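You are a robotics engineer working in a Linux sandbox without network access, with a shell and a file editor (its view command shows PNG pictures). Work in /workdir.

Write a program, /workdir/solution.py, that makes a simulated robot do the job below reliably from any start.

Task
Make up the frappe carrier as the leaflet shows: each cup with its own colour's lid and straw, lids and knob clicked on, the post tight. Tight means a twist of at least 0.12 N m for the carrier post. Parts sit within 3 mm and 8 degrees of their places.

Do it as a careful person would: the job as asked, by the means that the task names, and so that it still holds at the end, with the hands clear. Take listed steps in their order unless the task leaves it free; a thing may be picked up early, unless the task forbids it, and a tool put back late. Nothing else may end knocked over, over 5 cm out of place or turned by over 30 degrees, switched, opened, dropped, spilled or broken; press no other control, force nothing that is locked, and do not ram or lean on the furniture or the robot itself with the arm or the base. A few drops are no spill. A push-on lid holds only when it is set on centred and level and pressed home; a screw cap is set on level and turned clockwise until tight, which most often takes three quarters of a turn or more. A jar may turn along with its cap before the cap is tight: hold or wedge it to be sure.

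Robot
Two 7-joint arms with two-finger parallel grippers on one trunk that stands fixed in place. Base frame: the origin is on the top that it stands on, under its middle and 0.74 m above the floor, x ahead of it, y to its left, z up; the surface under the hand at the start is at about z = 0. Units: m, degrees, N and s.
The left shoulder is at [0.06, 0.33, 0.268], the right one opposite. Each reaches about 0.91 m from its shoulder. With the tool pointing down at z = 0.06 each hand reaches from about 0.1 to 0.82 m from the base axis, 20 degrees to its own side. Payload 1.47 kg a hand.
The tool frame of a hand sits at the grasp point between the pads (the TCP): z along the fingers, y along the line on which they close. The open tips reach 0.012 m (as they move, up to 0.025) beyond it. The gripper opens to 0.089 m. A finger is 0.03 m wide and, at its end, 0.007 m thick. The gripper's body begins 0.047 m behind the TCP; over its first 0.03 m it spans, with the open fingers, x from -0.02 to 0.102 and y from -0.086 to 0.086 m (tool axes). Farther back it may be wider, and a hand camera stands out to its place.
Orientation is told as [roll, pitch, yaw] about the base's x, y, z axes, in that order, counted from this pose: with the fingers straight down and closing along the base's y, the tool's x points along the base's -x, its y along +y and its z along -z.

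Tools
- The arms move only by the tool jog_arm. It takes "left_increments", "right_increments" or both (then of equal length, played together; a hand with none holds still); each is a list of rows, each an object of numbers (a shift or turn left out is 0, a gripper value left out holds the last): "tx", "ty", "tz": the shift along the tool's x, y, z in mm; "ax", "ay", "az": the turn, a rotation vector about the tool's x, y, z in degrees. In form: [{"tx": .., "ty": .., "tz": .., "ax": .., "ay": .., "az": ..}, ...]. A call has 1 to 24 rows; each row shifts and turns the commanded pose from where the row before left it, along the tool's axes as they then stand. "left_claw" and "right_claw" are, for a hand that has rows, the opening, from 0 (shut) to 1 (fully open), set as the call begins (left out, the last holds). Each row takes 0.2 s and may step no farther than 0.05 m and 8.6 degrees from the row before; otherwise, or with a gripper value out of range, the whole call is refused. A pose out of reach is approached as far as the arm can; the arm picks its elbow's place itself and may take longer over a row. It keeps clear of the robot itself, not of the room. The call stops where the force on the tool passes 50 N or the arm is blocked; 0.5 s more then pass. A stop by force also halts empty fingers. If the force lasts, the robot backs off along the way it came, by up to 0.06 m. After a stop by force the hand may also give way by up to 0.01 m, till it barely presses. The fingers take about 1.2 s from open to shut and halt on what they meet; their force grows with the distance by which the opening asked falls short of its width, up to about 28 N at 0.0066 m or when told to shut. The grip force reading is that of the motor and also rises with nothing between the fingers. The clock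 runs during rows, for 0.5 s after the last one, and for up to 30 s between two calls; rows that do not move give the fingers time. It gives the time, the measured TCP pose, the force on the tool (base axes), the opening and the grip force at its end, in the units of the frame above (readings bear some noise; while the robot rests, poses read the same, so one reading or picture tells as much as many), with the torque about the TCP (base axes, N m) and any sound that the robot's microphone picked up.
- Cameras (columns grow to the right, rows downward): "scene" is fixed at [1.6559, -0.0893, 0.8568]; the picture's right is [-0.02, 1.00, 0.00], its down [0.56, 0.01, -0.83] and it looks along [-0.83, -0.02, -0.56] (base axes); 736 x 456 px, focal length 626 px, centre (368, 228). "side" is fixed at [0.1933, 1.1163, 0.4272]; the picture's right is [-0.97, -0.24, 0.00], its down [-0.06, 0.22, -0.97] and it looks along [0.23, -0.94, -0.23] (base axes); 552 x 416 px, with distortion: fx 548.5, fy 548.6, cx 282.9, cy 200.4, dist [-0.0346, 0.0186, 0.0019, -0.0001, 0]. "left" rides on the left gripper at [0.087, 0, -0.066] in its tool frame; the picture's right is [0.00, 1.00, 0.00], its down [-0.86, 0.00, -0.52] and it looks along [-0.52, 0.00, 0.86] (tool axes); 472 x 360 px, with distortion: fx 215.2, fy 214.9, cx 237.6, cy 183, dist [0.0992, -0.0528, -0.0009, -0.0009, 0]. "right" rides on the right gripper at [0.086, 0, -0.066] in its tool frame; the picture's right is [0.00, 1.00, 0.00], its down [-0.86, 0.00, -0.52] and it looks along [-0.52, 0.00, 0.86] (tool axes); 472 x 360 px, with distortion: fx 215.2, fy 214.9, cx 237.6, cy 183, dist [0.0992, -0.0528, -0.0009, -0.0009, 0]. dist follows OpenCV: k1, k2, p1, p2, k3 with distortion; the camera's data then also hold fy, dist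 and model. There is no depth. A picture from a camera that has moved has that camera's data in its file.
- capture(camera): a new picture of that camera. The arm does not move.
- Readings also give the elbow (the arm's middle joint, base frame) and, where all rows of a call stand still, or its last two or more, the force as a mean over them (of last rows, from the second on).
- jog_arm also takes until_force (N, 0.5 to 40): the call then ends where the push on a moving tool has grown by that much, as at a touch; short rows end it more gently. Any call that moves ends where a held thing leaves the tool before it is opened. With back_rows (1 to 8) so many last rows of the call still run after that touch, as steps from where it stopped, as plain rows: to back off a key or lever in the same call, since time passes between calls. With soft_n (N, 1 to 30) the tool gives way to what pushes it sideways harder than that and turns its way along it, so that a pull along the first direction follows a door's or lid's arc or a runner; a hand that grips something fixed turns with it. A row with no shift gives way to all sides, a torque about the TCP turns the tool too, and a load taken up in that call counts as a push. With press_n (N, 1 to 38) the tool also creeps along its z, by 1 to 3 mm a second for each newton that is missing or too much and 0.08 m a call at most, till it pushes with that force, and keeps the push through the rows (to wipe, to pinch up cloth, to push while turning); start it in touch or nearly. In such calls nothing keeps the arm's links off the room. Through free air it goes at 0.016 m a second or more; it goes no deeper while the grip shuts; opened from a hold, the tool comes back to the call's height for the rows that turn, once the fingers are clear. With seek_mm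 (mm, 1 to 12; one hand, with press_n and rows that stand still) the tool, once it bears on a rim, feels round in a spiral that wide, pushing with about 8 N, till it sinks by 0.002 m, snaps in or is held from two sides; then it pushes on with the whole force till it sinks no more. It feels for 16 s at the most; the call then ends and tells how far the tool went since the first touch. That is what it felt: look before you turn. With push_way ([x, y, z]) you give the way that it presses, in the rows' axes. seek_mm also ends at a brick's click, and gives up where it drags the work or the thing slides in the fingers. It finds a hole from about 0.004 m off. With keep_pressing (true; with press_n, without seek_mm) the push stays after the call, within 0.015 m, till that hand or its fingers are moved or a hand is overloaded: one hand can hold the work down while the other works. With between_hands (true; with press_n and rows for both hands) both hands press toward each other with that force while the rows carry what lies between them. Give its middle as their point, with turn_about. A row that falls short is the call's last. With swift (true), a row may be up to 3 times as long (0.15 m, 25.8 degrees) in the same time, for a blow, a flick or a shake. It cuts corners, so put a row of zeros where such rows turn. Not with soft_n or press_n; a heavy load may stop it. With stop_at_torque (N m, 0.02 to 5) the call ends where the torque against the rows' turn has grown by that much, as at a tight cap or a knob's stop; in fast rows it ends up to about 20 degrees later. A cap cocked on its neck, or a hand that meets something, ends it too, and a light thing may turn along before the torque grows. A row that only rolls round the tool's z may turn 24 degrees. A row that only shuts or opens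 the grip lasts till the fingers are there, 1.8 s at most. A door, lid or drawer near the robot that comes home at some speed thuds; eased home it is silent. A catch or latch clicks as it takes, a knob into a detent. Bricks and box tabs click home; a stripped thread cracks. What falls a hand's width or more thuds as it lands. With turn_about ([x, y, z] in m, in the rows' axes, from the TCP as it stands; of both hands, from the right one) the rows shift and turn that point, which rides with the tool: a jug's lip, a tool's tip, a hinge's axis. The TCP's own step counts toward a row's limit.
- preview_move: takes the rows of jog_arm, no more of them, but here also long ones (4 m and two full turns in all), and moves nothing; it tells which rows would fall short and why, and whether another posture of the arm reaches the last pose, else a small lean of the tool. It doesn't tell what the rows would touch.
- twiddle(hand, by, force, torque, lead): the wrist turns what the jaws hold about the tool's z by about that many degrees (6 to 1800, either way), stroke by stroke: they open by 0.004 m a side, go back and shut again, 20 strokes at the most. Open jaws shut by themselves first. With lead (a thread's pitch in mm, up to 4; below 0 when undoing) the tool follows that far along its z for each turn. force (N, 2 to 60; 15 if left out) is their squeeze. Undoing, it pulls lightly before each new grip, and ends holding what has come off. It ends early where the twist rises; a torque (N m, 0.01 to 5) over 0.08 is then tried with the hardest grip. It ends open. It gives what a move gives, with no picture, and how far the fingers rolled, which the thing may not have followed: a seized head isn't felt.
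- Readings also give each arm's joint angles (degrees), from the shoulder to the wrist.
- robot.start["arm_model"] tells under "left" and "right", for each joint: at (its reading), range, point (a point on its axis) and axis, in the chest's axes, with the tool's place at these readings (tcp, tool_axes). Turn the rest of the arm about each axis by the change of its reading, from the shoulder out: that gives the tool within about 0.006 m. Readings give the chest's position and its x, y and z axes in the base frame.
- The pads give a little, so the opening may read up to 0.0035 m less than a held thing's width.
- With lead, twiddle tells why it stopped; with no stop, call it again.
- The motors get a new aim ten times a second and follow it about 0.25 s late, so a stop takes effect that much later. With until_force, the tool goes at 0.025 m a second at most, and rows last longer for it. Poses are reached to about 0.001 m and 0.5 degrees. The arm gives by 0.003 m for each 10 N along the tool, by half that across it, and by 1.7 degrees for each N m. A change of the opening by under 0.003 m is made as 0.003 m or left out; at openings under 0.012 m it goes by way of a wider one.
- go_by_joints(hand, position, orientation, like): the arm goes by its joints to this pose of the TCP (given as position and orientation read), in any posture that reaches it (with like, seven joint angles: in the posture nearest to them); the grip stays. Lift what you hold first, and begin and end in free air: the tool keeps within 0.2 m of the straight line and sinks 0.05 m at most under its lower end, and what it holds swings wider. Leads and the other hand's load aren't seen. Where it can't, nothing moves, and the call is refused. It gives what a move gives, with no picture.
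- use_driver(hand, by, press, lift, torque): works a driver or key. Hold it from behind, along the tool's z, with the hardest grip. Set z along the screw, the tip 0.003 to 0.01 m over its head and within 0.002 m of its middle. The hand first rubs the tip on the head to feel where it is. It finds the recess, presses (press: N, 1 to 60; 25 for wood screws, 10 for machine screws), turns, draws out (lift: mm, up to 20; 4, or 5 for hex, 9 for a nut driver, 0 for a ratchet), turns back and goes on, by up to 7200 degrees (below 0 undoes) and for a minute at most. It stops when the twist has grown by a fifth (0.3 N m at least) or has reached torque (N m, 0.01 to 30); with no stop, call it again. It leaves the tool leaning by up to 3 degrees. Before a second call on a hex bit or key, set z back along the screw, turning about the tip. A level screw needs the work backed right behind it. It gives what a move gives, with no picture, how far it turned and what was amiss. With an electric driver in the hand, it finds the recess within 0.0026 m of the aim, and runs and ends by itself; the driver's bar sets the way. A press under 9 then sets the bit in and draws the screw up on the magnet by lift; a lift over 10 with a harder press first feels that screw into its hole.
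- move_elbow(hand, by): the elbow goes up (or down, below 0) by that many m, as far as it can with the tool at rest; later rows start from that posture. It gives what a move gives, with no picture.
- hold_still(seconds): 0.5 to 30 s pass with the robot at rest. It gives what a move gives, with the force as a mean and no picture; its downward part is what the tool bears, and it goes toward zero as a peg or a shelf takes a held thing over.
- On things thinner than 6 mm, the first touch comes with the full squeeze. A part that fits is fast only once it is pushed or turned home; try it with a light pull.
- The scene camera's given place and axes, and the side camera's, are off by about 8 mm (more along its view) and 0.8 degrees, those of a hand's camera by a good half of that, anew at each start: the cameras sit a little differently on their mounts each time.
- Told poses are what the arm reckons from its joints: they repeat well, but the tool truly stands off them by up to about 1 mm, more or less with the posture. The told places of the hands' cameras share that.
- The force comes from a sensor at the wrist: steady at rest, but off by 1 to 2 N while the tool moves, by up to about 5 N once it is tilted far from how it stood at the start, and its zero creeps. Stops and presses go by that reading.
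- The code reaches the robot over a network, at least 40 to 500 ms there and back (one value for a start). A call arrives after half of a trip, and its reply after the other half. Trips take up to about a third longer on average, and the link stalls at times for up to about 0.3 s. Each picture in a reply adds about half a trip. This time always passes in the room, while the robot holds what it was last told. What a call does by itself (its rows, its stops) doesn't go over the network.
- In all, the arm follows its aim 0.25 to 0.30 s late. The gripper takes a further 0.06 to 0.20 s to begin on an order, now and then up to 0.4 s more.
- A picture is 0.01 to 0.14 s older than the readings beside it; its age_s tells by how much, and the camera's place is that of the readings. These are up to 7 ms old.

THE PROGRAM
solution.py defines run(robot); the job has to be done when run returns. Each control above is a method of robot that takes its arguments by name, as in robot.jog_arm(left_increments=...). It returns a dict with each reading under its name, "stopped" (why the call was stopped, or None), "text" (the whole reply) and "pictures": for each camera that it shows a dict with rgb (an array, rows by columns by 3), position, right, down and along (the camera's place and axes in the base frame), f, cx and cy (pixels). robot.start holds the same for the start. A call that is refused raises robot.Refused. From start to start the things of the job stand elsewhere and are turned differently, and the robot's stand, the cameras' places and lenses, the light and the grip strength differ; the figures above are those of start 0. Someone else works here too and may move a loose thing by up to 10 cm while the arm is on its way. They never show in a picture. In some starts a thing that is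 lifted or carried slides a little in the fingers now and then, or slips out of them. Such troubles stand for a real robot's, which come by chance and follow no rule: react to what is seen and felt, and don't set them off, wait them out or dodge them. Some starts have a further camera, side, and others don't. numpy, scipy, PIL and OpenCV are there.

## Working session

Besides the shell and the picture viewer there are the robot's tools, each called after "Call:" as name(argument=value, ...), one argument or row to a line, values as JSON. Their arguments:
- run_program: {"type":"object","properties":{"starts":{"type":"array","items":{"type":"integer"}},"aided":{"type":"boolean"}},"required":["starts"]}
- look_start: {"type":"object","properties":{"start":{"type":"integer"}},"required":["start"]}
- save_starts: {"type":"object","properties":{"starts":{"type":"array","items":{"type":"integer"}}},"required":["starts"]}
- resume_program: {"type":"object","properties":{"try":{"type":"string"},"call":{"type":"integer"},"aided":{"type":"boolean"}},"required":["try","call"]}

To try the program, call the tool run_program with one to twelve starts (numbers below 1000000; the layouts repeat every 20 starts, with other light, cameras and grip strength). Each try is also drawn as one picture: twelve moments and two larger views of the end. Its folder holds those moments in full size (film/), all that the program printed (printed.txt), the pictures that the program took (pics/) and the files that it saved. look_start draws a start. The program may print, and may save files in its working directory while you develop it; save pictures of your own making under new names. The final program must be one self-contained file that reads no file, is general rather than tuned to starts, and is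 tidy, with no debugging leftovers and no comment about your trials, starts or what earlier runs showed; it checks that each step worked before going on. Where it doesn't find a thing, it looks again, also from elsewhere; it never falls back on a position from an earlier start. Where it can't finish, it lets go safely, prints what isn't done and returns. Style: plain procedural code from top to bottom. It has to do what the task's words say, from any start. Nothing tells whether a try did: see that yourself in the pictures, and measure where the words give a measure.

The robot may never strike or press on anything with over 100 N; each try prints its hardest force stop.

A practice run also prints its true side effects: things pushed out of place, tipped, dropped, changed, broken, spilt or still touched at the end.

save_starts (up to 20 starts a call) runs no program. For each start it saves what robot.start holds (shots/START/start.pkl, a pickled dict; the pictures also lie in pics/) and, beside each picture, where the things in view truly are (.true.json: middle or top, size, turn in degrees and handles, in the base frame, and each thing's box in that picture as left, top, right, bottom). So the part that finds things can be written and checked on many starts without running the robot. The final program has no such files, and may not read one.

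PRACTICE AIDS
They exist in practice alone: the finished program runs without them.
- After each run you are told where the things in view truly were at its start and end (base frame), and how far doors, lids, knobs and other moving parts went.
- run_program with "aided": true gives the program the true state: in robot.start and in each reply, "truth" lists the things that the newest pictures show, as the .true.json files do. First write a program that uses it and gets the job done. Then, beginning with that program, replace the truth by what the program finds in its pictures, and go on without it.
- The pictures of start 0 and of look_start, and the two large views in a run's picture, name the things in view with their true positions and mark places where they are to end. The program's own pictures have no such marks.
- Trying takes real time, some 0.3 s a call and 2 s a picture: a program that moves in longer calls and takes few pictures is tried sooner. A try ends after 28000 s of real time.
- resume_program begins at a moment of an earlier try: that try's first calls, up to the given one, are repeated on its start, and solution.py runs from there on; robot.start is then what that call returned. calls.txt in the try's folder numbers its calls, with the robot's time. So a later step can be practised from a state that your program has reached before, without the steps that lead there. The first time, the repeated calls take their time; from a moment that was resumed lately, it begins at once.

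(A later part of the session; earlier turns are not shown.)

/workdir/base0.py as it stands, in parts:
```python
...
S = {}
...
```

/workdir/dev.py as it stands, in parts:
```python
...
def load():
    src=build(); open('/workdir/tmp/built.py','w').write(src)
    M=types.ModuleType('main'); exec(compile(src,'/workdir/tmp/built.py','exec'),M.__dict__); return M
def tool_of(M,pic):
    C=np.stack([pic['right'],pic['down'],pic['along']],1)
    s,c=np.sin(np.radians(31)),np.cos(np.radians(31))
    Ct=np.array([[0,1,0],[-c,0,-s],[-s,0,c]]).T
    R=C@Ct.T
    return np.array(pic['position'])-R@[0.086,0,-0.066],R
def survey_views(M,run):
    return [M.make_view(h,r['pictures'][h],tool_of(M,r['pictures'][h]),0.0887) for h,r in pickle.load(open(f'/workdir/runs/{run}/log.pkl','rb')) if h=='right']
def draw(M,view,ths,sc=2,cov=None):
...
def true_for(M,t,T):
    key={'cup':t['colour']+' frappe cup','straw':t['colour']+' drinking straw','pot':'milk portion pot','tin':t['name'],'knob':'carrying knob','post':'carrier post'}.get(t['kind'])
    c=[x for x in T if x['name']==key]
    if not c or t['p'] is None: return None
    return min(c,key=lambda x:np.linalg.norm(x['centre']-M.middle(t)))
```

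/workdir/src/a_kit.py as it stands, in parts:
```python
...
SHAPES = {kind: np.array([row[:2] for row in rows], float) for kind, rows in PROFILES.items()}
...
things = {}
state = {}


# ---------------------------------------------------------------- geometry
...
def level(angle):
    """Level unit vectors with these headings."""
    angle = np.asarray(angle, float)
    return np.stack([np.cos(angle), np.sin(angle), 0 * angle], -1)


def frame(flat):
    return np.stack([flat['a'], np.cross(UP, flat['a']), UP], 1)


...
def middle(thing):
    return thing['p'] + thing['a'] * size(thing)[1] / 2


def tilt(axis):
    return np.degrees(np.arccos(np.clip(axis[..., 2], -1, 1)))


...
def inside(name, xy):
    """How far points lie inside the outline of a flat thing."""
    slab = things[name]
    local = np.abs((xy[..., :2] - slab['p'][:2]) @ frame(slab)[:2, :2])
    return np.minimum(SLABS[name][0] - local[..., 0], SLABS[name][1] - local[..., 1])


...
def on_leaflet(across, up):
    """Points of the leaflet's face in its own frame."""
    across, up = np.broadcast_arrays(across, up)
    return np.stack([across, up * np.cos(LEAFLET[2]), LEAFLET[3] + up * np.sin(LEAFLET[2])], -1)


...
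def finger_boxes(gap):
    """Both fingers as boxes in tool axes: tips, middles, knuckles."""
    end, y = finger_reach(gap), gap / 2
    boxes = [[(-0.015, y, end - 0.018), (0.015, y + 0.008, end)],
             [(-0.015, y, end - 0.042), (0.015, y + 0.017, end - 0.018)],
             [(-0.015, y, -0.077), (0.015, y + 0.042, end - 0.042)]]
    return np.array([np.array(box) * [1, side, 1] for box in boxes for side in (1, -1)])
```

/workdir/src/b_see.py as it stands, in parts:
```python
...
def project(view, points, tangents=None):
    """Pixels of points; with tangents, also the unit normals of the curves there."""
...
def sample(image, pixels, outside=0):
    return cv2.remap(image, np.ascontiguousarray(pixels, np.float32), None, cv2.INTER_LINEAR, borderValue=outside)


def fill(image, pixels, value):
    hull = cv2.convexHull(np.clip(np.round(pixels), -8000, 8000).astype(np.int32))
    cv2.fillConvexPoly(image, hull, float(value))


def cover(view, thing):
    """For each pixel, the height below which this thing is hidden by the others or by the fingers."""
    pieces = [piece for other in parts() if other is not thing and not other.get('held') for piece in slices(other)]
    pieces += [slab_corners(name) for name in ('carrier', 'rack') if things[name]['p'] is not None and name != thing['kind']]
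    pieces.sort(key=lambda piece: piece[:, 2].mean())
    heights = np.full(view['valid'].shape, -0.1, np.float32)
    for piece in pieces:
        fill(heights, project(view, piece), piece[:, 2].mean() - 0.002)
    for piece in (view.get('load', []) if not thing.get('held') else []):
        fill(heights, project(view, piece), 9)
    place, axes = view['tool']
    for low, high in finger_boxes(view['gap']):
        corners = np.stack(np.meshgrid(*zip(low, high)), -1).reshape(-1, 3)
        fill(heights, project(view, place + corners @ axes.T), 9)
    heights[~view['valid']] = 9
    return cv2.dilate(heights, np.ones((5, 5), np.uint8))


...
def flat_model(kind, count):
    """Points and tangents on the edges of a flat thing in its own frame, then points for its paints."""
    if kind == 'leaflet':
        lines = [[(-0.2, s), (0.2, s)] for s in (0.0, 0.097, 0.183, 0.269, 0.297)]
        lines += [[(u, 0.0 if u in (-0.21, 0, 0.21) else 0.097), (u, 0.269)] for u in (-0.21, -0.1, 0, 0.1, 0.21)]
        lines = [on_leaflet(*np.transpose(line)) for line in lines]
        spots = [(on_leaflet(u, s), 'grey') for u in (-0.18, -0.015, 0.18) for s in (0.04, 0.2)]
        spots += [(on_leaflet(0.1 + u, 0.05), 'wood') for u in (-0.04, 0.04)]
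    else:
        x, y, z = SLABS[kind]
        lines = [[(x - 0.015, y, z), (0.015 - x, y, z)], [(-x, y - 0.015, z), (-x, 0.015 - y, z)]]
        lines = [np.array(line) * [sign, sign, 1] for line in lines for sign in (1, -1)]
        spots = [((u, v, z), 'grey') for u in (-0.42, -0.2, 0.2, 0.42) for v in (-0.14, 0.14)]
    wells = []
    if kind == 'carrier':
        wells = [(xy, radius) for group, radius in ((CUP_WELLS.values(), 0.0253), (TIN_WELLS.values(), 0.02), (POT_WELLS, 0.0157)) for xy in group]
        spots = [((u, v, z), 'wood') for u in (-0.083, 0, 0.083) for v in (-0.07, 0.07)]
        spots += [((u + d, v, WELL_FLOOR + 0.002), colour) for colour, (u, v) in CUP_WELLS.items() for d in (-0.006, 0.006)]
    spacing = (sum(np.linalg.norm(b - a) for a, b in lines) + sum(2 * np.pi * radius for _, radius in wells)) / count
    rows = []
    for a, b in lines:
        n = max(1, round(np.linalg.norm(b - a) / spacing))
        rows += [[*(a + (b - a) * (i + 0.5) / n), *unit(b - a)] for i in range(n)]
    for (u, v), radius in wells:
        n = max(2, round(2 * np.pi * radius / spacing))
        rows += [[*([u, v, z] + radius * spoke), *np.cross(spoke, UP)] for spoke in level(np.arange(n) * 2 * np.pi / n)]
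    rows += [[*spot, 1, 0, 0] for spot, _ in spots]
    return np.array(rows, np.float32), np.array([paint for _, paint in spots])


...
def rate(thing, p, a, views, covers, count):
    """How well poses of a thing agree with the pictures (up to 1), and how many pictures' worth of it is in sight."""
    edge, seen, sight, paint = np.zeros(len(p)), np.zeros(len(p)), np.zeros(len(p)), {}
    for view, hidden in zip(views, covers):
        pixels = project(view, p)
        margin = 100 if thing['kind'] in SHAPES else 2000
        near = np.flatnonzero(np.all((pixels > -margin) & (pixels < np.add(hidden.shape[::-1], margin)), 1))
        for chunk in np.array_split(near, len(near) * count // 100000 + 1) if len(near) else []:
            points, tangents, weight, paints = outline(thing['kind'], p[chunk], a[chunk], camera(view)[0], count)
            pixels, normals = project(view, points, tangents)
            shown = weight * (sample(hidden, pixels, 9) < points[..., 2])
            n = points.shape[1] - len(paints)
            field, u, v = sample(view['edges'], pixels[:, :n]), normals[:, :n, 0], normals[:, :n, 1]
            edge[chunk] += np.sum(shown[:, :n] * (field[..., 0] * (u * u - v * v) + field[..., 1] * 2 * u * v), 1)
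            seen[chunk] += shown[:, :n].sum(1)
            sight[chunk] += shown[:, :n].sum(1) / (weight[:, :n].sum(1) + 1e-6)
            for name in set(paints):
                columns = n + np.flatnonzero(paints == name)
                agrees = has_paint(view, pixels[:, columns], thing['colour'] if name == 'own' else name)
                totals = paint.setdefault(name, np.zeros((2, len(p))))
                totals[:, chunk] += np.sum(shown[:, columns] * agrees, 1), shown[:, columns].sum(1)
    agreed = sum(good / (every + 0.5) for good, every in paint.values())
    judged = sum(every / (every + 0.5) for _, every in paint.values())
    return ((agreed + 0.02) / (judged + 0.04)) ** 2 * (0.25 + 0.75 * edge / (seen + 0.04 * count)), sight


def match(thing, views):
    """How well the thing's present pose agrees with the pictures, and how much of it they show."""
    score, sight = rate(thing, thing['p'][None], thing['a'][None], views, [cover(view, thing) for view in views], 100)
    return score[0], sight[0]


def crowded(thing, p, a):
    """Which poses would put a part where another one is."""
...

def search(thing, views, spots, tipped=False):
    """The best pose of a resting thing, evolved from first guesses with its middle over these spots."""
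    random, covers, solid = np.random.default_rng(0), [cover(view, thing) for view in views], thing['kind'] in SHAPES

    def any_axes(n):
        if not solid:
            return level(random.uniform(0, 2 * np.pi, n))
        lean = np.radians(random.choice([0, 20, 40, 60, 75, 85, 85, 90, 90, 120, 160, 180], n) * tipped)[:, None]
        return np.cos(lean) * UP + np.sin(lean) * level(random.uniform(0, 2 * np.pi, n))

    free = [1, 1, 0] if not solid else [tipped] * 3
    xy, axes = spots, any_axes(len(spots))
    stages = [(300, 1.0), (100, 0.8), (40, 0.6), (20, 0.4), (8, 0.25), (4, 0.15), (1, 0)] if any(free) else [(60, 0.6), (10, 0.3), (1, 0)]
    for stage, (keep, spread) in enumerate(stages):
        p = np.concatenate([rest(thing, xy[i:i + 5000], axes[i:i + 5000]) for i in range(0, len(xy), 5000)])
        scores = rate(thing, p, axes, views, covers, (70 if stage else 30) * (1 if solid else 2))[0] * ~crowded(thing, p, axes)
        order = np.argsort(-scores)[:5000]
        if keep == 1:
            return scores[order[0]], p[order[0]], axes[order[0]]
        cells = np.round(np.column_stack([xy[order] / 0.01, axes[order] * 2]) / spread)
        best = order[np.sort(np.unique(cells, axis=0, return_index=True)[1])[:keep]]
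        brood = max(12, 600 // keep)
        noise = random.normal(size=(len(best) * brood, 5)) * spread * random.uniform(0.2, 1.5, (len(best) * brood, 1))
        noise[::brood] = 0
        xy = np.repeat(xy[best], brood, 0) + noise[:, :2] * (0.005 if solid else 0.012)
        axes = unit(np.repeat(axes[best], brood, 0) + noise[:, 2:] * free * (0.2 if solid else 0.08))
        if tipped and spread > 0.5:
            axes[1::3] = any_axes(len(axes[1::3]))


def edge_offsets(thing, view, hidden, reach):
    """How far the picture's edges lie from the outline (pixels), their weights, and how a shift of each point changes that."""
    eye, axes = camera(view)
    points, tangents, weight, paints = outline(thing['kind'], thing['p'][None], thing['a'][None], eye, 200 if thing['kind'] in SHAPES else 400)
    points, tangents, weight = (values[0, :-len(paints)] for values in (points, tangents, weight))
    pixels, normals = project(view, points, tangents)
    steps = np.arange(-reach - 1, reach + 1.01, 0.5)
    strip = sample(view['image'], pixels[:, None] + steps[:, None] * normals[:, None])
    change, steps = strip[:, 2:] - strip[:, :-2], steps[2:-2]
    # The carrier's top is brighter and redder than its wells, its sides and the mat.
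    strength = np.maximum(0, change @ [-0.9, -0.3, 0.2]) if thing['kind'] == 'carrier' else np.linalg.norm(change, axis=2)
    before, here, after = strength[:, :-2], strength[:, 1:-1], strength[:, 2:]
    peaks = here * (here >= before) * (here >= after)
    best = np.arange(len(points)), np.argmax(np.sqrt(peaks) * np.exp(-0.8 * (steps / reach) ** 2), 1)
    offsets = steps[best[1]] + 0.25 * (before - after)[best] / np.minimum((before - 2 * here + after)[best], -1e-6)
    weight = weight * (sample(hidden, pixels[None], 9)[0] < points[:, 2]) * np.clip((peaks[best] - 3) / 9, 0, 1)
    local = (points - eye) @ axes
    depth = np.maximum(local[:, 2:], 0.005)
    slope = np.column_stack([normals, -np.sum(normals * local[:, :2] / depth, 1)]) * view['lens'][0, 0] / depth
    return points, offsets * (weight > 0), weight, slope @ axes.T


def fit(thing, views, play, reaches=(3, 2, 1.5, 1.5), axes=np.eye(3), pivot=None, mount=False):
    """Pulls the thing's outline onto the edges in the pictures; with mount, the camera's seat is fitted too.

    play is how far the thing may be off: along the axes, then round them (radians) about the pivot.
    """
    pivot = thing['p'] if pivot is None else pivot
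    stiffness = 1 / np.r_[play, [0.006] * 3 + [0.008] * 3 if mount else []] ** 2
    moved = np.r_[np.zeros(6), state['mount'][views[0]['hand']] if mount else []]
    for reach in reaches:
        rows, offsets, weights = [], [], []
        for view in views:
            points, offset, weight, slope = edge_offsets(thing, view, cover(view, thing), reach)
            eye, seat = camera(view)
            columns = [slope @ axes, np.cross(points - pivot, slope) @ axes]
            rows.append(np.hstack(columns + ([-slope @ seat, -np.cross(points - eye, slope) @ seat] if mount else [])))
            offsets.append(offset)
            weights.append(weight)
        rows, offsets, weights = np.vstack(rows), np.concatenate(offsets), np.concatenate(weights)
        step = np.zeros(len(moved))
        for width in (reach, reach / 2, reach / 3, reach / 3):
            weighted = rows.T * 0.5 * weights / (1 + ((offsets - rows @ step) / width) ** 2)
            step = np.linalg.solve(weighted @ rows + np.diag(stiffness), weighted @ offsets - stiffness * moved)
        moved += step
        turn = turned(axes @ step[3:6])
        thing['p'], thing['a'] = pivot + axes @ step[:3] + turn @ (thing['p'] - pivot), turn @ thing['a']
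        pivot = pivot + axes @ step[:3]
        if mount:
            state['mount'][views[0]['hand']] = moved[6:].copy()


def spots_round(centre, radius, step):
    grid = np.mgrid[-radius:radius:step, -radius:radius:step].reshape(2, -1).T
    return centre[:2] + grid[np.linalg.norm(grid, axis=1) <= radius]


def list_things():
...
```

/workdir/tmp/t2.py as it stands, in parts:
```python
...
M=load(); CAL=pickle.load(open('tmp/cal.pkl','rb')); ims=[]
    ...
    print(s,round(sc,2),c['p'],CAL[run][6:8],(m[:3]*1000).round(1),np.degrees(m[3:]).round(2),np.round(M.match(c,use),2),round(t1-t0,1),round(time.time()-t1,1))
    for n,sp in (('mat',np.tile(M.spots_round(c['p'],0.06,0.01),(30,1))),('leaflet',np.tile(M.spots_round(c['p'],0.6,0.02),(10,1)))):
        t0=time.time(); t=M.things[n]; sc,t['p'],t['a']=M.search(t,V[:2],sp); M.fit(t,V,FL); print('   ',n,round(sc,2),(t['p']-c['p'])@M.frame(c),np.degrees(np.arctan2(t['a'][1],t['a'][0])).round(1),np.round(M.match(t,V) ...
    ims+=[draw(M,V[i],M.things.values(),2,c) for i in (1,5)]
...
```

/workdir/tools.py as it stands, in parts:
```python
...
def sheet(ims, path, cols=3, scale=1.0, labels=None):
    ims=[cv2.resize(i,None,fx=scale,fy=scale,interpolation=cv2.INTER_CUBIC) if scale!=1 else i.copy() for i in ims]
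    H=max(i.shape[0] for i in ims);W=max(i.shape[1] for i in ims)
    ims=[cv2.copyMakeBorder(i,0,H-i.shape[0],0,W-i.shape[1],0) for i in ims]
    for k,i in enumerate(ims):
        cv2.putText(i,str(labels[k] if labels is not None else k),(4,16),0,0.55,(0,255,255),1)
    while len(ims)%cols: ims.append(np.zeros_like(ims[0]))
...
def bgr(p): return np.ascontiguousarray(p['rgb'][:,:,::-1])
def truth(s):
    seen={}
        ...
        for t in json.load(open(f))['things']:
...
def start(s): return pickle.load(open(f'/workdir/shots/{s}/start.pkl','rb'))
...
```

View /workdir/tmp/a.png

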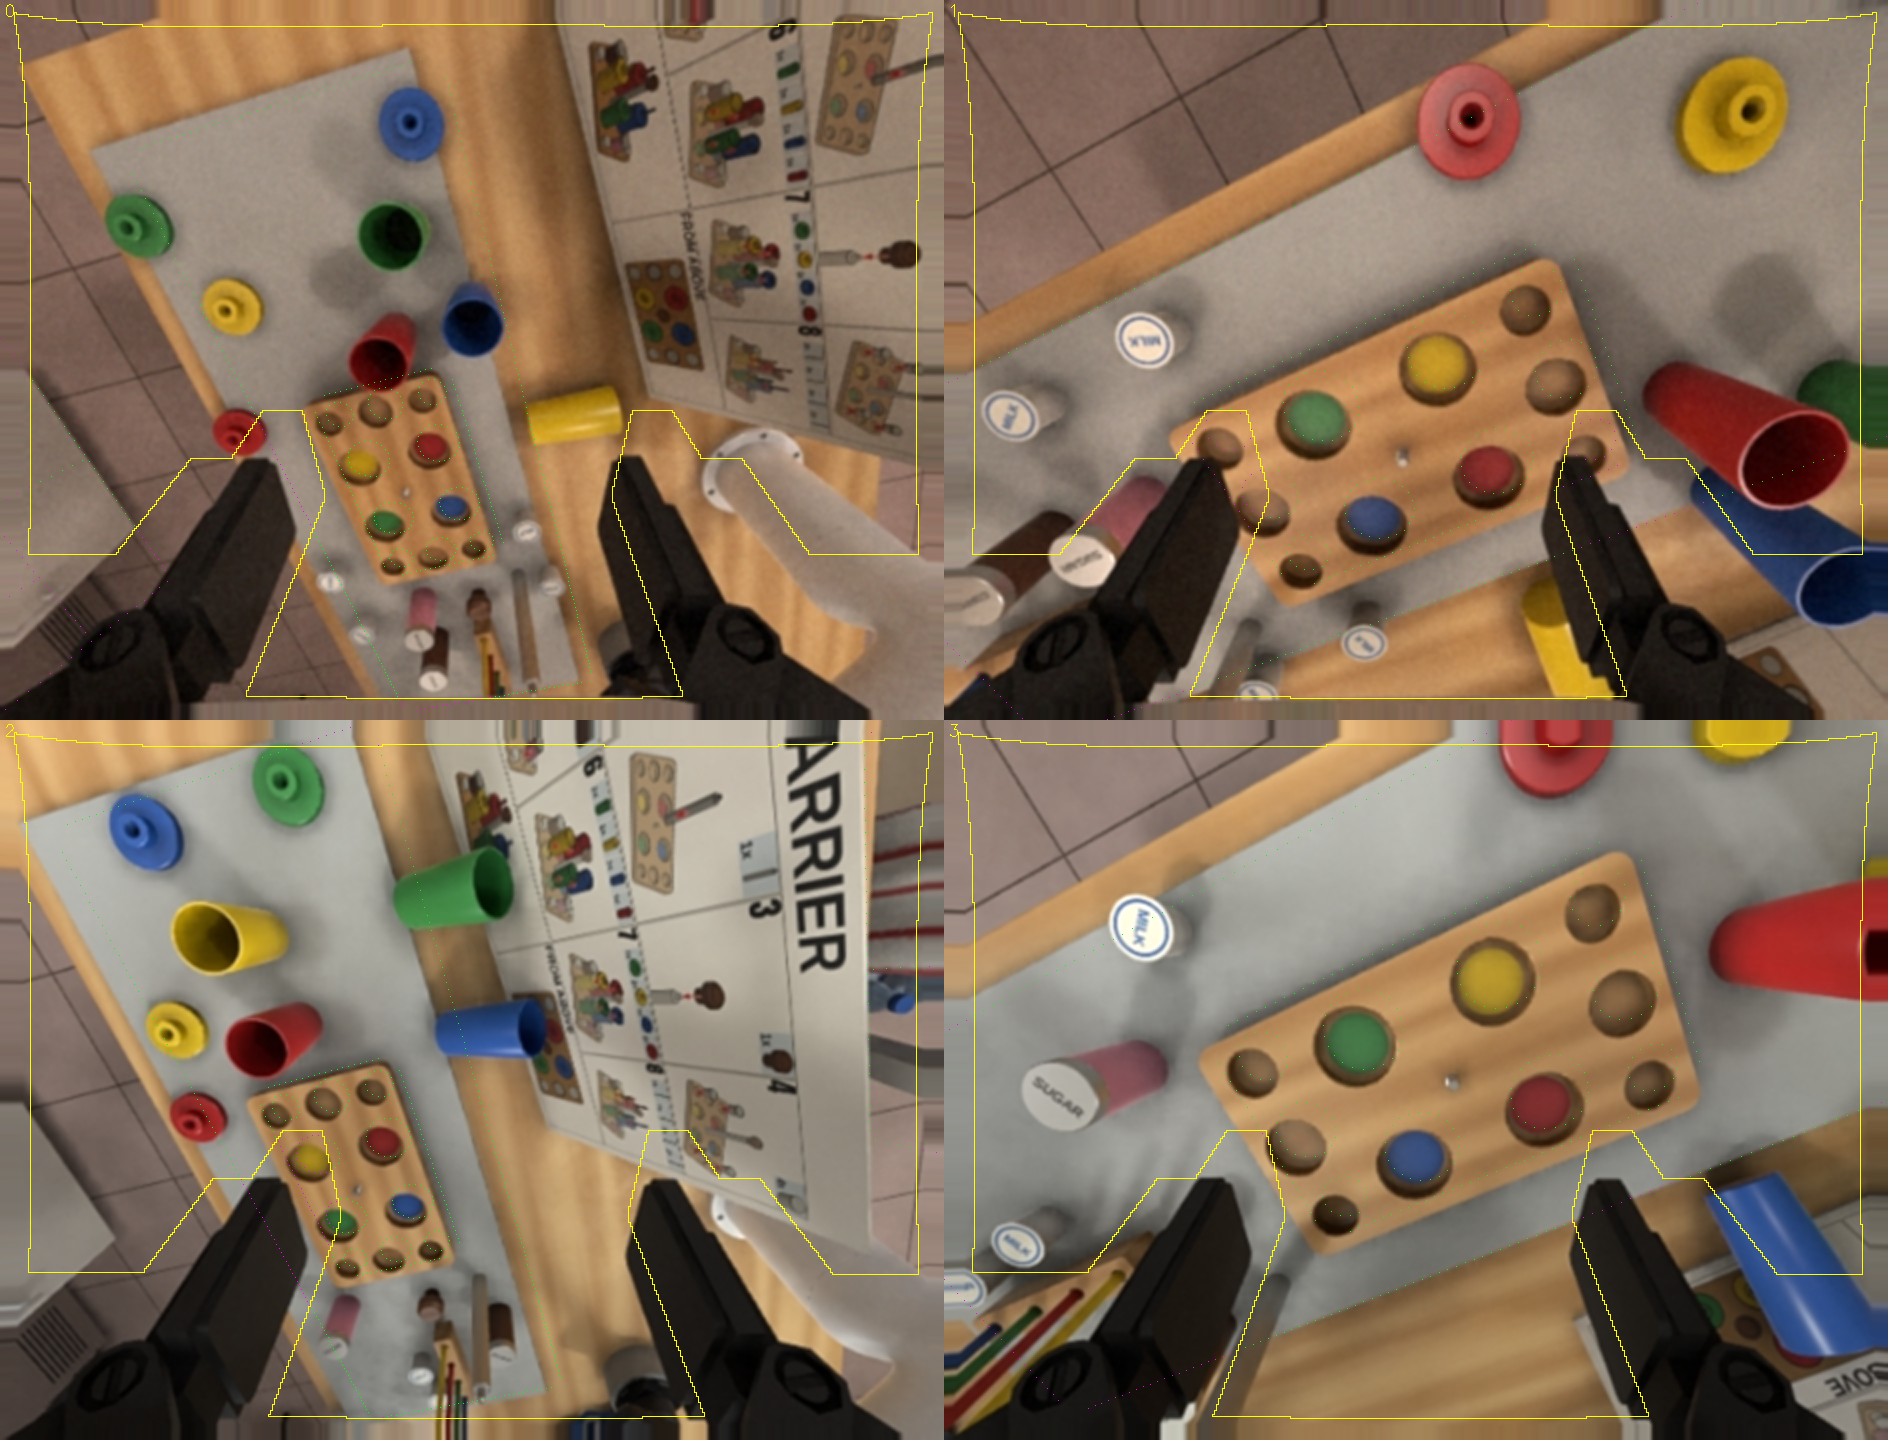

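```bash
cd /workdir && python3 - <<'E'
s=open('src/b_see.py').read()
s=s.replace("[-0.9, -0.3, 0.2]","[0.9, 0.3, -0.2]")
s=s.replace("edge, seen, sight, paint = np.zeros(len(p)), np.zeros(len(p)), np.zeros(len(p)), {}","edge, sight, paint = np.zeros(len(p)), np.zeros(len(p)), {}")
s=s.replace("""            edge[chunk] += np.sum(shown[:, :n] * (field[..., 0] * (u * u - v * v) + field[..., 1] * 2 * u * v), 1)
            seen[chunk] += shown[:, :n].sum(1)
            sight[chunk] += shown[:, :n].sum(1) / (weight[:, :n].sum(1) + 1e-6)
""","""            share = shown[:, :n] / (weight[:, :n].sum(1, keepdims=True) + 1e-6)
            edge[chunk] += np.sum(share * (field[..., 0] * (u * u - v * v) + field[..., 1] * 2 * u * v), 1)
            sight[chunk] += share.sum(1)
""")
s=s.replace("edge / (seen + 0.04 * count)), sight","edge / (sight + 0.02)), sight")
s=s.replace("""        scores = rate(thing, p, axes, views, covers, (70 if stage else 30) * (1 if solid else 2))[0] * ~crowded(thing, p, axes)
        order = np.argsort(-scores)[:5000]
""","""        scores, sight = rate(thing, p, axes, views, covers, (70 if stage else 30) * (1 if solid else 2))
        scores *= ~crowded(thing, p, axes)
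        order = np.argsort(-scores * sight / (sight + 0.3))[:5000]
""")
open('src/b_see.py','w').write(s)
s=open('tmp/t2.py').read()
s=s.replace("np.tile(M.spots_round(c['p'],0.06,0.01),(30,1))","np.tile(M.spots_round(c['p'],0.06,0.01),(60,1))").replace("M.search(t,V[:2],sp)","M.search(t,[V[0],V[1],V[3]],sp)").replace("0.6,0.02),(10,1)","0.6,0.015),(10,1)")
open('tmp/t2.py','w').write(s)
E
python3 tmp/t2.py 1 13 2 4 5 6 7 8 12 15 18 19
```

```text
1 0.82 [ 0.4354 -0.1019 -0.    ] [ 0.4354 -0.102 ] [  7.7  -1.7 -10.3] [0.11 0.67 0.24] [0.89 3.81] 1.0 0.2
    mat 0.48 [-0.0001 -0.0144 -0.    ] 134.9 [0.47 5.6 ] 1.3
    leaflet 0.53 [-0.5122  0.0117  0.    ] -136.0 [0.13 0.99] 4.2
13 0.86 [ 0.5045 -0.1022 -0.    ] [ 0.5044 -0.1022] [ 2.1 -0.2 -3.8] [ 0.29  0.21 -0.38] [0.88 4.  ] 1.0 0.2
    mat 0.74 [-0.     -0.0148 -0.    ] -44.9 [0.72 5.53] 1.2
    leaflet 0.42 [-0.0088  0.2336 -0.    ] 139.4 [0.32 1.71] 3.7
2 0.84 [ 0.5057 -0.1023 -0.    ] [ 0.5056 -0.1023] [-0.6 -3.8 -7.2] [-0.24  0.28 -0.33] [0.89 4.  ] 1.0 0.2
    mat 0.62 [-0.0004 -0.0148 -0.    ] -44.8 [0.6  5.64] 1.3
    leaflet 0.49 [-0.227   0.2743  0.    ] 132.1 [0.45 1.25] 3.8
4 0.84 [ 0.4713 -0.1369  0.    ] [ 0.4712 -0.137 ] [ 0.8  1.1 -4.4] [-0.3   0.69 -0.18] [0.87 3.92] 1.0 0.2
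    mat 0.58 [-0.0153 -0.0146 -0.    ] 135.1 [0.52 5.45] 1.6
    leaflet 0.48 [-0.0146  0.2657 -0.    ] 144.2 [0.36 1.  ] 4.4
5 0.79 [ 0.4695 -0.1378 -0.    ] [ 0.4697 -0.138 ] [ 0.9 -3.3 -8. ] [ 0.04  0.09 -0.29] [0.86 3.93] 1.0 0.2
    mat 0.53 [-0.0045 -0.0148 -0.    ] -45.1 [0.41 5.56] 1.6
    leaflet 0.6 [-0.2661  0.2512 -0.    ] 142.5 [0.55 0.79] 4.6
6 0.87 [ 0.505  -0.1025 -0.    ] [ 0.5051 -0.1023] [-2.6  3.9  2.2] [ 0.25  0.02 -0.08] [0.89 4.  ] 1.0 0.2
    mat 0.65 [-0.0003 -0.0151 -0.    ] -44.8 [0.62 5.39] 1.6
    leaflet 0.39 [-0.0935  0.3518  0.    ] 129.7 [0.37 0.84] 4.5
7 0.87 [ 0.5064 -0.1023 -0.    ] [ 0.5063 -0.1023] [ 2.4 -3.2  3. ] [-0.14  0.75 -0.21] [0.9 4. ] 1.1 0.2
    mat 0.63 [ 0.0001 -0.0147 -0.    ] -45.0 [0.6  5.56] 1.7
    leaflet 0.46 [0.0017 0.2799 0.    ] 147.4 [0.44 1.38] 4.6
8 0.87 [ 0.4704 -0.1393  0.    ] [ 0.4705 -0.1394] [ 2.2 -2.7  2.3] [-0.12 -0.16  0.51] [0.9  3.96] 1.1 0.2
    mat 0.45 [-0.0006 -0.0147 -0.    ] -45.0 [0.43 5.25] 1.5
    leaflet 0.49 [-0.0757  0.2653 -0.    ] 136.1 [0.37 0.99] 4.0
12 0.88 [ 0.5048 -0.1028 -0.    ] [ 0.5047 -0.1028] [-0.8 -4.   1.2] [-0.24  0.09 -0.13] [0.9 4. ] 0.8 0.2
    mat 0.49 [-0.0003 -0.0153 -0.    ] 135.3 [0.44 5.55] 1.2
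    leaflet 0.56 [-0.2502  0.4668  0.    ] -58.9 [0.18 0.68] 3.6
15 0.81 [ 0.506 -0.102 -0.   ] [ 0.5059 -0.1021] [-3.2  7.1  8.4] [-0.18  0.32 -0.22] [0.89 4.  ] 0.8 0.2
    mat 0.62 [-0.0003 -0.0147 -0.    ] -45.0 [0.6  5.33] 1.6
    leaflet 0.55 [-0.216   0.2475 -0.    ] 140.3 [0.43 1.22] 3.7
18 0.85 [ 0.4347 -0.1025  0.    ] [ 0.4346 -0.102 ] [-1.8  2.6  2.7] [0.06 0.14 0.07] [0.89 3.82] 1.1 0.2
    mat 0.65 [-0.0003 -0.0147 -0.    ] -44.9 [0.64 5.26] 1.2
    leaflet 0.5 [-0.3372  0.4224 -0.    ] -48.9 [0.43 0.6 ] 3.3
19 0.84 [ 0.4358 -0.104   0.    ] [ 0.4355 -0.1035] [4.2 0.3 1.7] [-0.05  0.48  0.02] [0.87 3.84] 0.7 0.1
    mat 0.52 [-0.0051 -0.0151 -0.    ] -44.9 [0.48 5.25] 1.1
    leaflet 0.43 [ 0.2696 -0.1868 -0.    ] 128.7 [0.16 3.16] 3.1
```

```bash
cd /workdir && cat > tmp/v5.py <<'E'
import sys; sys.path.insert(0,'/workdir')
from tools import *
ims=[cv2.resize(bgr(start(s)['pictures']['scene']),(400,248),interpolation=cv2.INTER_AREA) for s in range(20)]
sheet(ims,'tmp/a.png',4)
E
python3 tmp/v5.py
```

```text
(no output)
```

View /workdir/tmp/a.png

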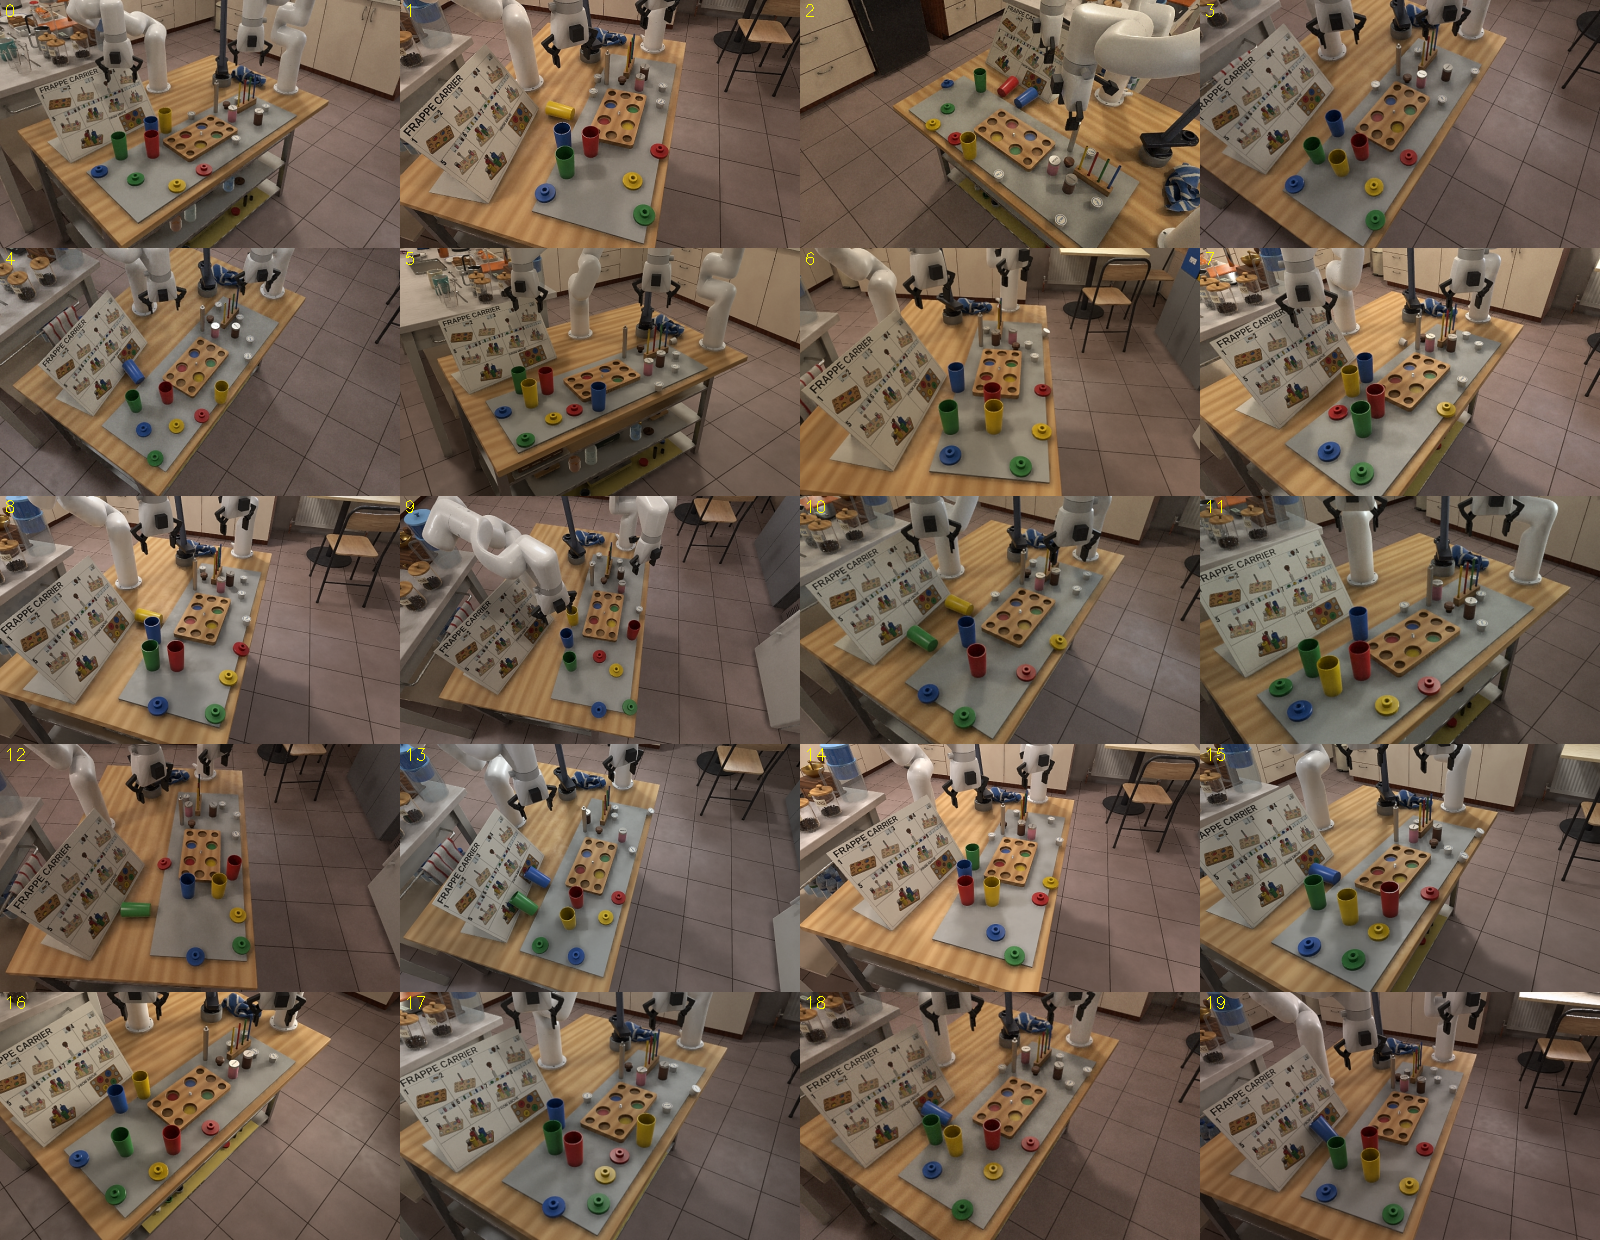

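```bash
cd /workdir && python3 - <<'E'
s=open('src/b_see.py').read()
s=s.replace("for s in (0.0, 0.097, 0.183, 0.269, 0.297)]","for s in (0.0, 0.095, 0.182, 0.267, 0.297)]")
s=s.replace("0.0 if u in (-0.21, 0, 0.21) else 0.097), (u, 0.269)]","0.095 if abs(u) == 0.1 else 0), (u, 0.267)]")
s=s.replace("""        spots = [(on_leaflet(u, s), 'grey') for u in (-0.18, -0.015, 0.18) for s in (0.04, 0.2)]
        spots += [(on_leaflet(0.1 + u, 0.05), 'wood') for u in (-0.04, 0.04)]
""","""        spots = [(on_leaflet(u, 0.045), 'grey') for u in (-0.18, -0.025, 0.02, 0.18)]
        spots += [(on_leaflet(u, s), 'grey') for u, s in ((-0.18, 0.15), (-0.08, 0.24), (0.02, 0.22), (0.08, 0.22), (0.17, 0.28))]
        spots += [(on_leaflet(u, s), 'ink') for u, s in ((-0.15, 0.215), (-0.05, 0.12), (-0.108, 0.04), (0.07, 0.045), (0.13, 0.045))]
        spots += [((u, -0.015, 0), 'wood') for u in (-0.18, -0.06, 0.06, 0.18)]
""")
s=s.replace("""    place, axes = view['tool']
    for low, high in finger_boxes(view['gap']):
        corners = np.stack(np.meshgrid(*zip(low, high)), -1).reshape(-1, 3)
        fill(heights, project(view, place + corners @ axes.T), 9)
""","""    for low, high in finger_boxes(view['gap']) if view['tool'] else []:
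        corners = np.stack(np.meshgrid(*zip(low, high)), -1).reshape(-1, 3)
        fill(heights, project(view, view['tool'][0] + corners @ view['tool'][1].T), 9)
""")
s=s.replace("[0.006] * 3 + [0.008] * 3 if mount","[0.008] * 3 + [0.01] * 3 if mount")
open('src/b_see.py','w').write(s)
s=open('src/a_kit.py').read()
s=s.replace("""    'grey':""","""    'ink': ((-90, 330), (0.28, 1.1), (0.1, 4)),
    'grey':""")
open('src/a_kit.py','w').write(s)
s=open('dev.py').read()
s=s.replace("tool_of(M,r['pictures'][h]),0.0887)","tool_of(M,r['pictures'][h]) if h!='scene' else None,0.0887)").replace(" if h=='right']"," if h!='left']")
open('dev.py','w').write(s)
E
cat > tmp/t2.py <<'E'
import sys; sys.path.insert(0,'/workdir')
from dev import *
M=load(); CAL=pickle.load(open('tmp/cal.pkl','rb')); ims=[]
FL=[0.02,0.02,1e-5,1e-5,1e-5,0.1]
for s in map(int,sys.argv[1:]):
    run=f'006_start{s}'; V=survey_views(M,run); M.list_things(); M.state.update(mount={h:np.zeros(6) for h in('right','scene')},white={h:np.array([133,122,110.]) for h in('right','scene')})
    t0=time.time(); c=M.things['carrier']; S=V[10]
    sc,c['p'],c['a']=M.search(c,[S],np.tile(M.spots_round(np.array([0.47,-0.0]),0.45,0.01),(10,1))); p0=c['p']
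    sc2,c['p'],c['a']=M.search(c,V[:1],np.tile(M.spots_round(c['p'],0.08,0.005),(10,1)))
    t1=time.time(); use=[V[i] for i in (0,4,5,6)]
    M.fit(c,use,FL,(10,8,6,4,3,2,2,1.5),mount=True)
    # scene mount: start from the shift between the two finds
    M.state['mount']['scene'][:3]=S['axes'].T@(c['p']-p0)
    M.fit(c,[S],[1e-5]*6,(4,3,2,2,1.5),mount=True); m=M.state['mount']['scene']
    o=f"{s} {sc:.2f} {(p0-c['p'])[:2].round(3)} {(m[:3]*1000).round(0)} {np.degrees(m[3:]).round(1)} {M.match(c,[S])[0]:.2f} {t1-t0:.1f}"
    for n,sp in (('mat',np.tile(M.spots_round(c['p'],0.04,0.005),(60,1))),('leaflet',np.tile(M.spots_round(c['p'],0.6,0.015),(12,1)))):
        t0=time.time(); t=M.things[n]; sc,t['p'],t['a']=M.search(t,[S,V[0],V[1]],sp); M.fit(t,V[:10],FL,(6,4,3,2)); o+=f" | {sc:.2f} {((t['p']-c['p'])@M.frame(c))[:2].round(3)} {np.degrees(np.arctan2(t['a'][1],t['a'][0])):.0f} {M.match(t,V)[0]:.2f} {time.time()-t0:.1f}"
    print(o)
    X=M.things['mat']['p']+np.mgrid[-0.42:0.42:0.02,-0.14:0.14:0.02,0.008:0.009].reshape(3,-1).T@M.frame(M.things['mat']).T
    for h in ('right','scene'):
        cols=[M.sample(v['image'],M.project(v,X[None]))[M.sample(M.cover(v,c),M.project(v,X[None]),9)<1] for v in V if v['hand']==h]
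        M.state['white'][h]=np.median(np.concatenate(cols),0)
    pickle.dump((M.things,M.state),open(f'tmp/st{s}.pkl','wb'))
    ims+=[draw(M,S,M.things.values(),1)]
sheet(ims[:4],'tmp/a.png',2)
E
python3 tmp/t2.py 1 13 2 4 5 6 7 8 12 15 18 19
```

```text
1 0.74 [-0.021  0.004] [8. 2. 1.] [-0.7  0.  -0.6] 0.82 2.4 | 0.51 [-0.    -0.014] 135 0.48 1.9 | 0.59 [-0.243  0.292] 140 0.53 4.9
13 0.82 [-0.013  0.004] [  2.   4. -11.] [-0.3  0.1 -0.3] 0.82 1.7 | 0.73 [ 0.    -0.015] -45 0.73 1.4 | 0.29 [0.118 0.18 ] -46 0.24 4.8
2 0.68 [-0.007  0.012] [-3. -2.  3.] [ 0.4 -0.3 -0.5] 0.65 1.8 | 0.63 [-0.    -0.015] 135 0.60 1.4 | 0.60 [-0.23   0.274] 131 0.50 4.4
4 0.75 [0.023 0.007] [  0.   2. -19.] [ 0.7 -0.5 -0.4] 0.82 1.9 | 0.57 [-0.    -0.015] 135 0.41 1.4 | 0.51 [-0.219  0.233] 144 0.44 4.6
5 0.48 [-0.002 -0.006] [ 1. -0.  3.] [-0.1  0.2  0.6] 0.49 1.7 | 0.54 [-0.    -0.015] 135 0.44 1.3 | 0.66 [-0.269  0.251] 143 0.59 4.5
6 0.80 [ 0.005 -0.009] [ 1. -7. -0.] [-0.1  0.1 -0.4] 0.80 1.9 | 0.64 [ 0.    -0.015] -45 0.62 1.5 | 0.63 [-0.239  0.219] 130 0.53 5.2
7 0.78 [0.025 0.004] [  1. -11.   2.] [ 0.2 -0.6  0.1] 0.81 2.3 | 0.64 [ 0.    -0.015] -45 0.62 1.4 | 0.60 [-0.205  0.238] 145 0.49 5.3
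8 0.85 [-0.01  0.  ] [-2.  6. -3.] [0.  0.4 0.2] 0.85 2.3 | 0.50 [-0.001 -0.015] -45 0.44 1.9 | 0.58 [-0.285  0.261] 136 0.49 5.9
12 0.77 [-0.006  0.003] [ 2.  1. -1.] [-0.2  0.  -0.7] 0.77 1.9 | 0.58 [-0.    -0.015] 135 0.47 1.5 | 0.54 [-0.264  0.283] 121 0.53 4.9
15 0.70 [-0.026  0.002] [ 8.  1. -0.] [-0.8 -0.2  0.2] 0.79 2.4 | 0.63 [-0.    -0.015] -45 0.62 1.8 | 0.49 [-0.218  0.248] 141 0.48 5.6
18 0.79 [0.011 0.014] [ 1. -4.  1.] [ 0.1 -0.8 -0.2] 0.78 2.4 | 0.59 [-0.    -0.015] -45 0.62 2.0 | 0.52 [-0.263  0.235] 131 0.47 6.0
19 0.70 [ 0.016 -0.007] [  0.   0. -15.] [ 0.6 -0.  -0.2] 0.81 2.6 | 0.60 [ 0.    -0.015] -45 0.52 2.0 | 0.48 [-0.238  0.211] 135 0.38 6.5
```

```bash
cd /workdir && python3 - <<'E'
s=open('src/b_see.py').read()
s=s.replace('''def search(thing, views, spots, tipped=False):
    """The best pose of a resting thing, evolved from first guesses with its middle over these spots."""
    random, covers, solid = np.random.default_rng(0), [cover(view, thing) for view in views], thing['kind'] in SHAPES
''','''def search(thing, views, spots, tipped=False, axes=None):
    """The best pose of a resting thing, evolved from first guesses with its middle over these spots."""
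    covers, solid = [cover(view, thing) for view in views], thing['kind'] in SHAPES
''')
s=s.replace("xy, axes = spots, any_axes(len(spots))","xy, axes = spots, any_axes(len(spots)) if axes is None else np.broadcast_to(axes, (len(spots), 3))")
open('src/b_see.py','w').write(s)
s=open('src/a_kit.py').read()
s=s.replace("state = {}\n","state = {}\nrandom = np.random.default_rng(0)\n")
open('src/a_kit.py','w').write(s)
E
cat > tmp/t3.py <<'E'
import sys; sys.path.insert(0,'/workdir')
from dev import *
M=load(); ims=[]
FL=[0.02,0.02,1e-5,1e-5,1e-5,0.1]
for s in map(int,sys.argv[1:]):
    run=f'006_start{s}'; V=survey_views(M,run); th,st=pickle.load(open(f'tmp/st{s}.pkl','rb')); M.things.clear(); M.things.update(th); M.state.update(st); T=truth(s)
    c=M.things['carrier']; t=M.things['leaflet']; sp=np.tile(M.spots_round(c['p'],0.6,0.015),(8,1)); d=sp-c['p'][:2]
    sc,t['p'],t['a']=M.search(t,[V[10],V[0],V[1]],sp,axes=M.level(np.arctan2(d[:,1],d[:,0])-np.pi/2+M.random.uniform(-1.1,1.1,len(sp)))); M.fit(t,V[:10],FL,(6,4,3,2))
    V=V[:10]; t00=time.time(); o=f'{s} leaflet {sc:.2f}'
    sp=M.spots_round(c['p'],0.65,0.004); sp=sp[M.inside('mat',sp)>-0.03]
    sp2=M.spots_round(c['p'],0.65,0.006); sp2=sp2[M.inside('mat',sp2)>-0.13]
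    for t in M.things.values():
        if t['kind'] not in M.SHAPES: continue
        t0=time.time(); sc,p,a=M.search(t,V,sp); extra=''
        if sc<0.6:
            r=M.search(t,V,sp2,True); extra=f'(up {sc:.2f})'
            if r[0]>sc: sc,p,a=r
        t['p'],t['a']=p,a
        M.fit(t,V,[0.005,0.005,0.002]+[0.1 if extra else 0.001]*3,pivot=M.middle(t)); q=true_for(M,t,T)
        e=(M.middle(t)-q['centre'])*1000 if q else np.zeros(3)
        o+=f" | {t['name'][0]}{t['kind']} {sc:.2f}{extra}"+(f" ERR {e.round(0)} {M.tilt(t['a']):.0f}/{q['tilt']}" if q and (np.abs(e).max()>2.5 or q['tilt']>3) else '')
    print(o,round(time.time()-t00),flush=True)
    pickle.dump((M.things,M.state),open(f'tmp/su{s}.pkl','wb'))
E
(python3 tmp/t3.py 1 13 2 4 5 6 > tmp/o1 & python3 tmp/t3.py 7 8 12 15 18 19 > tmp/o2; wait); cat tmp/o1 tmp/o2
```

```text
Still running in the background as job /tmp/bash_jobs.1000/bfc96315ffb3 (pid 2054).
```

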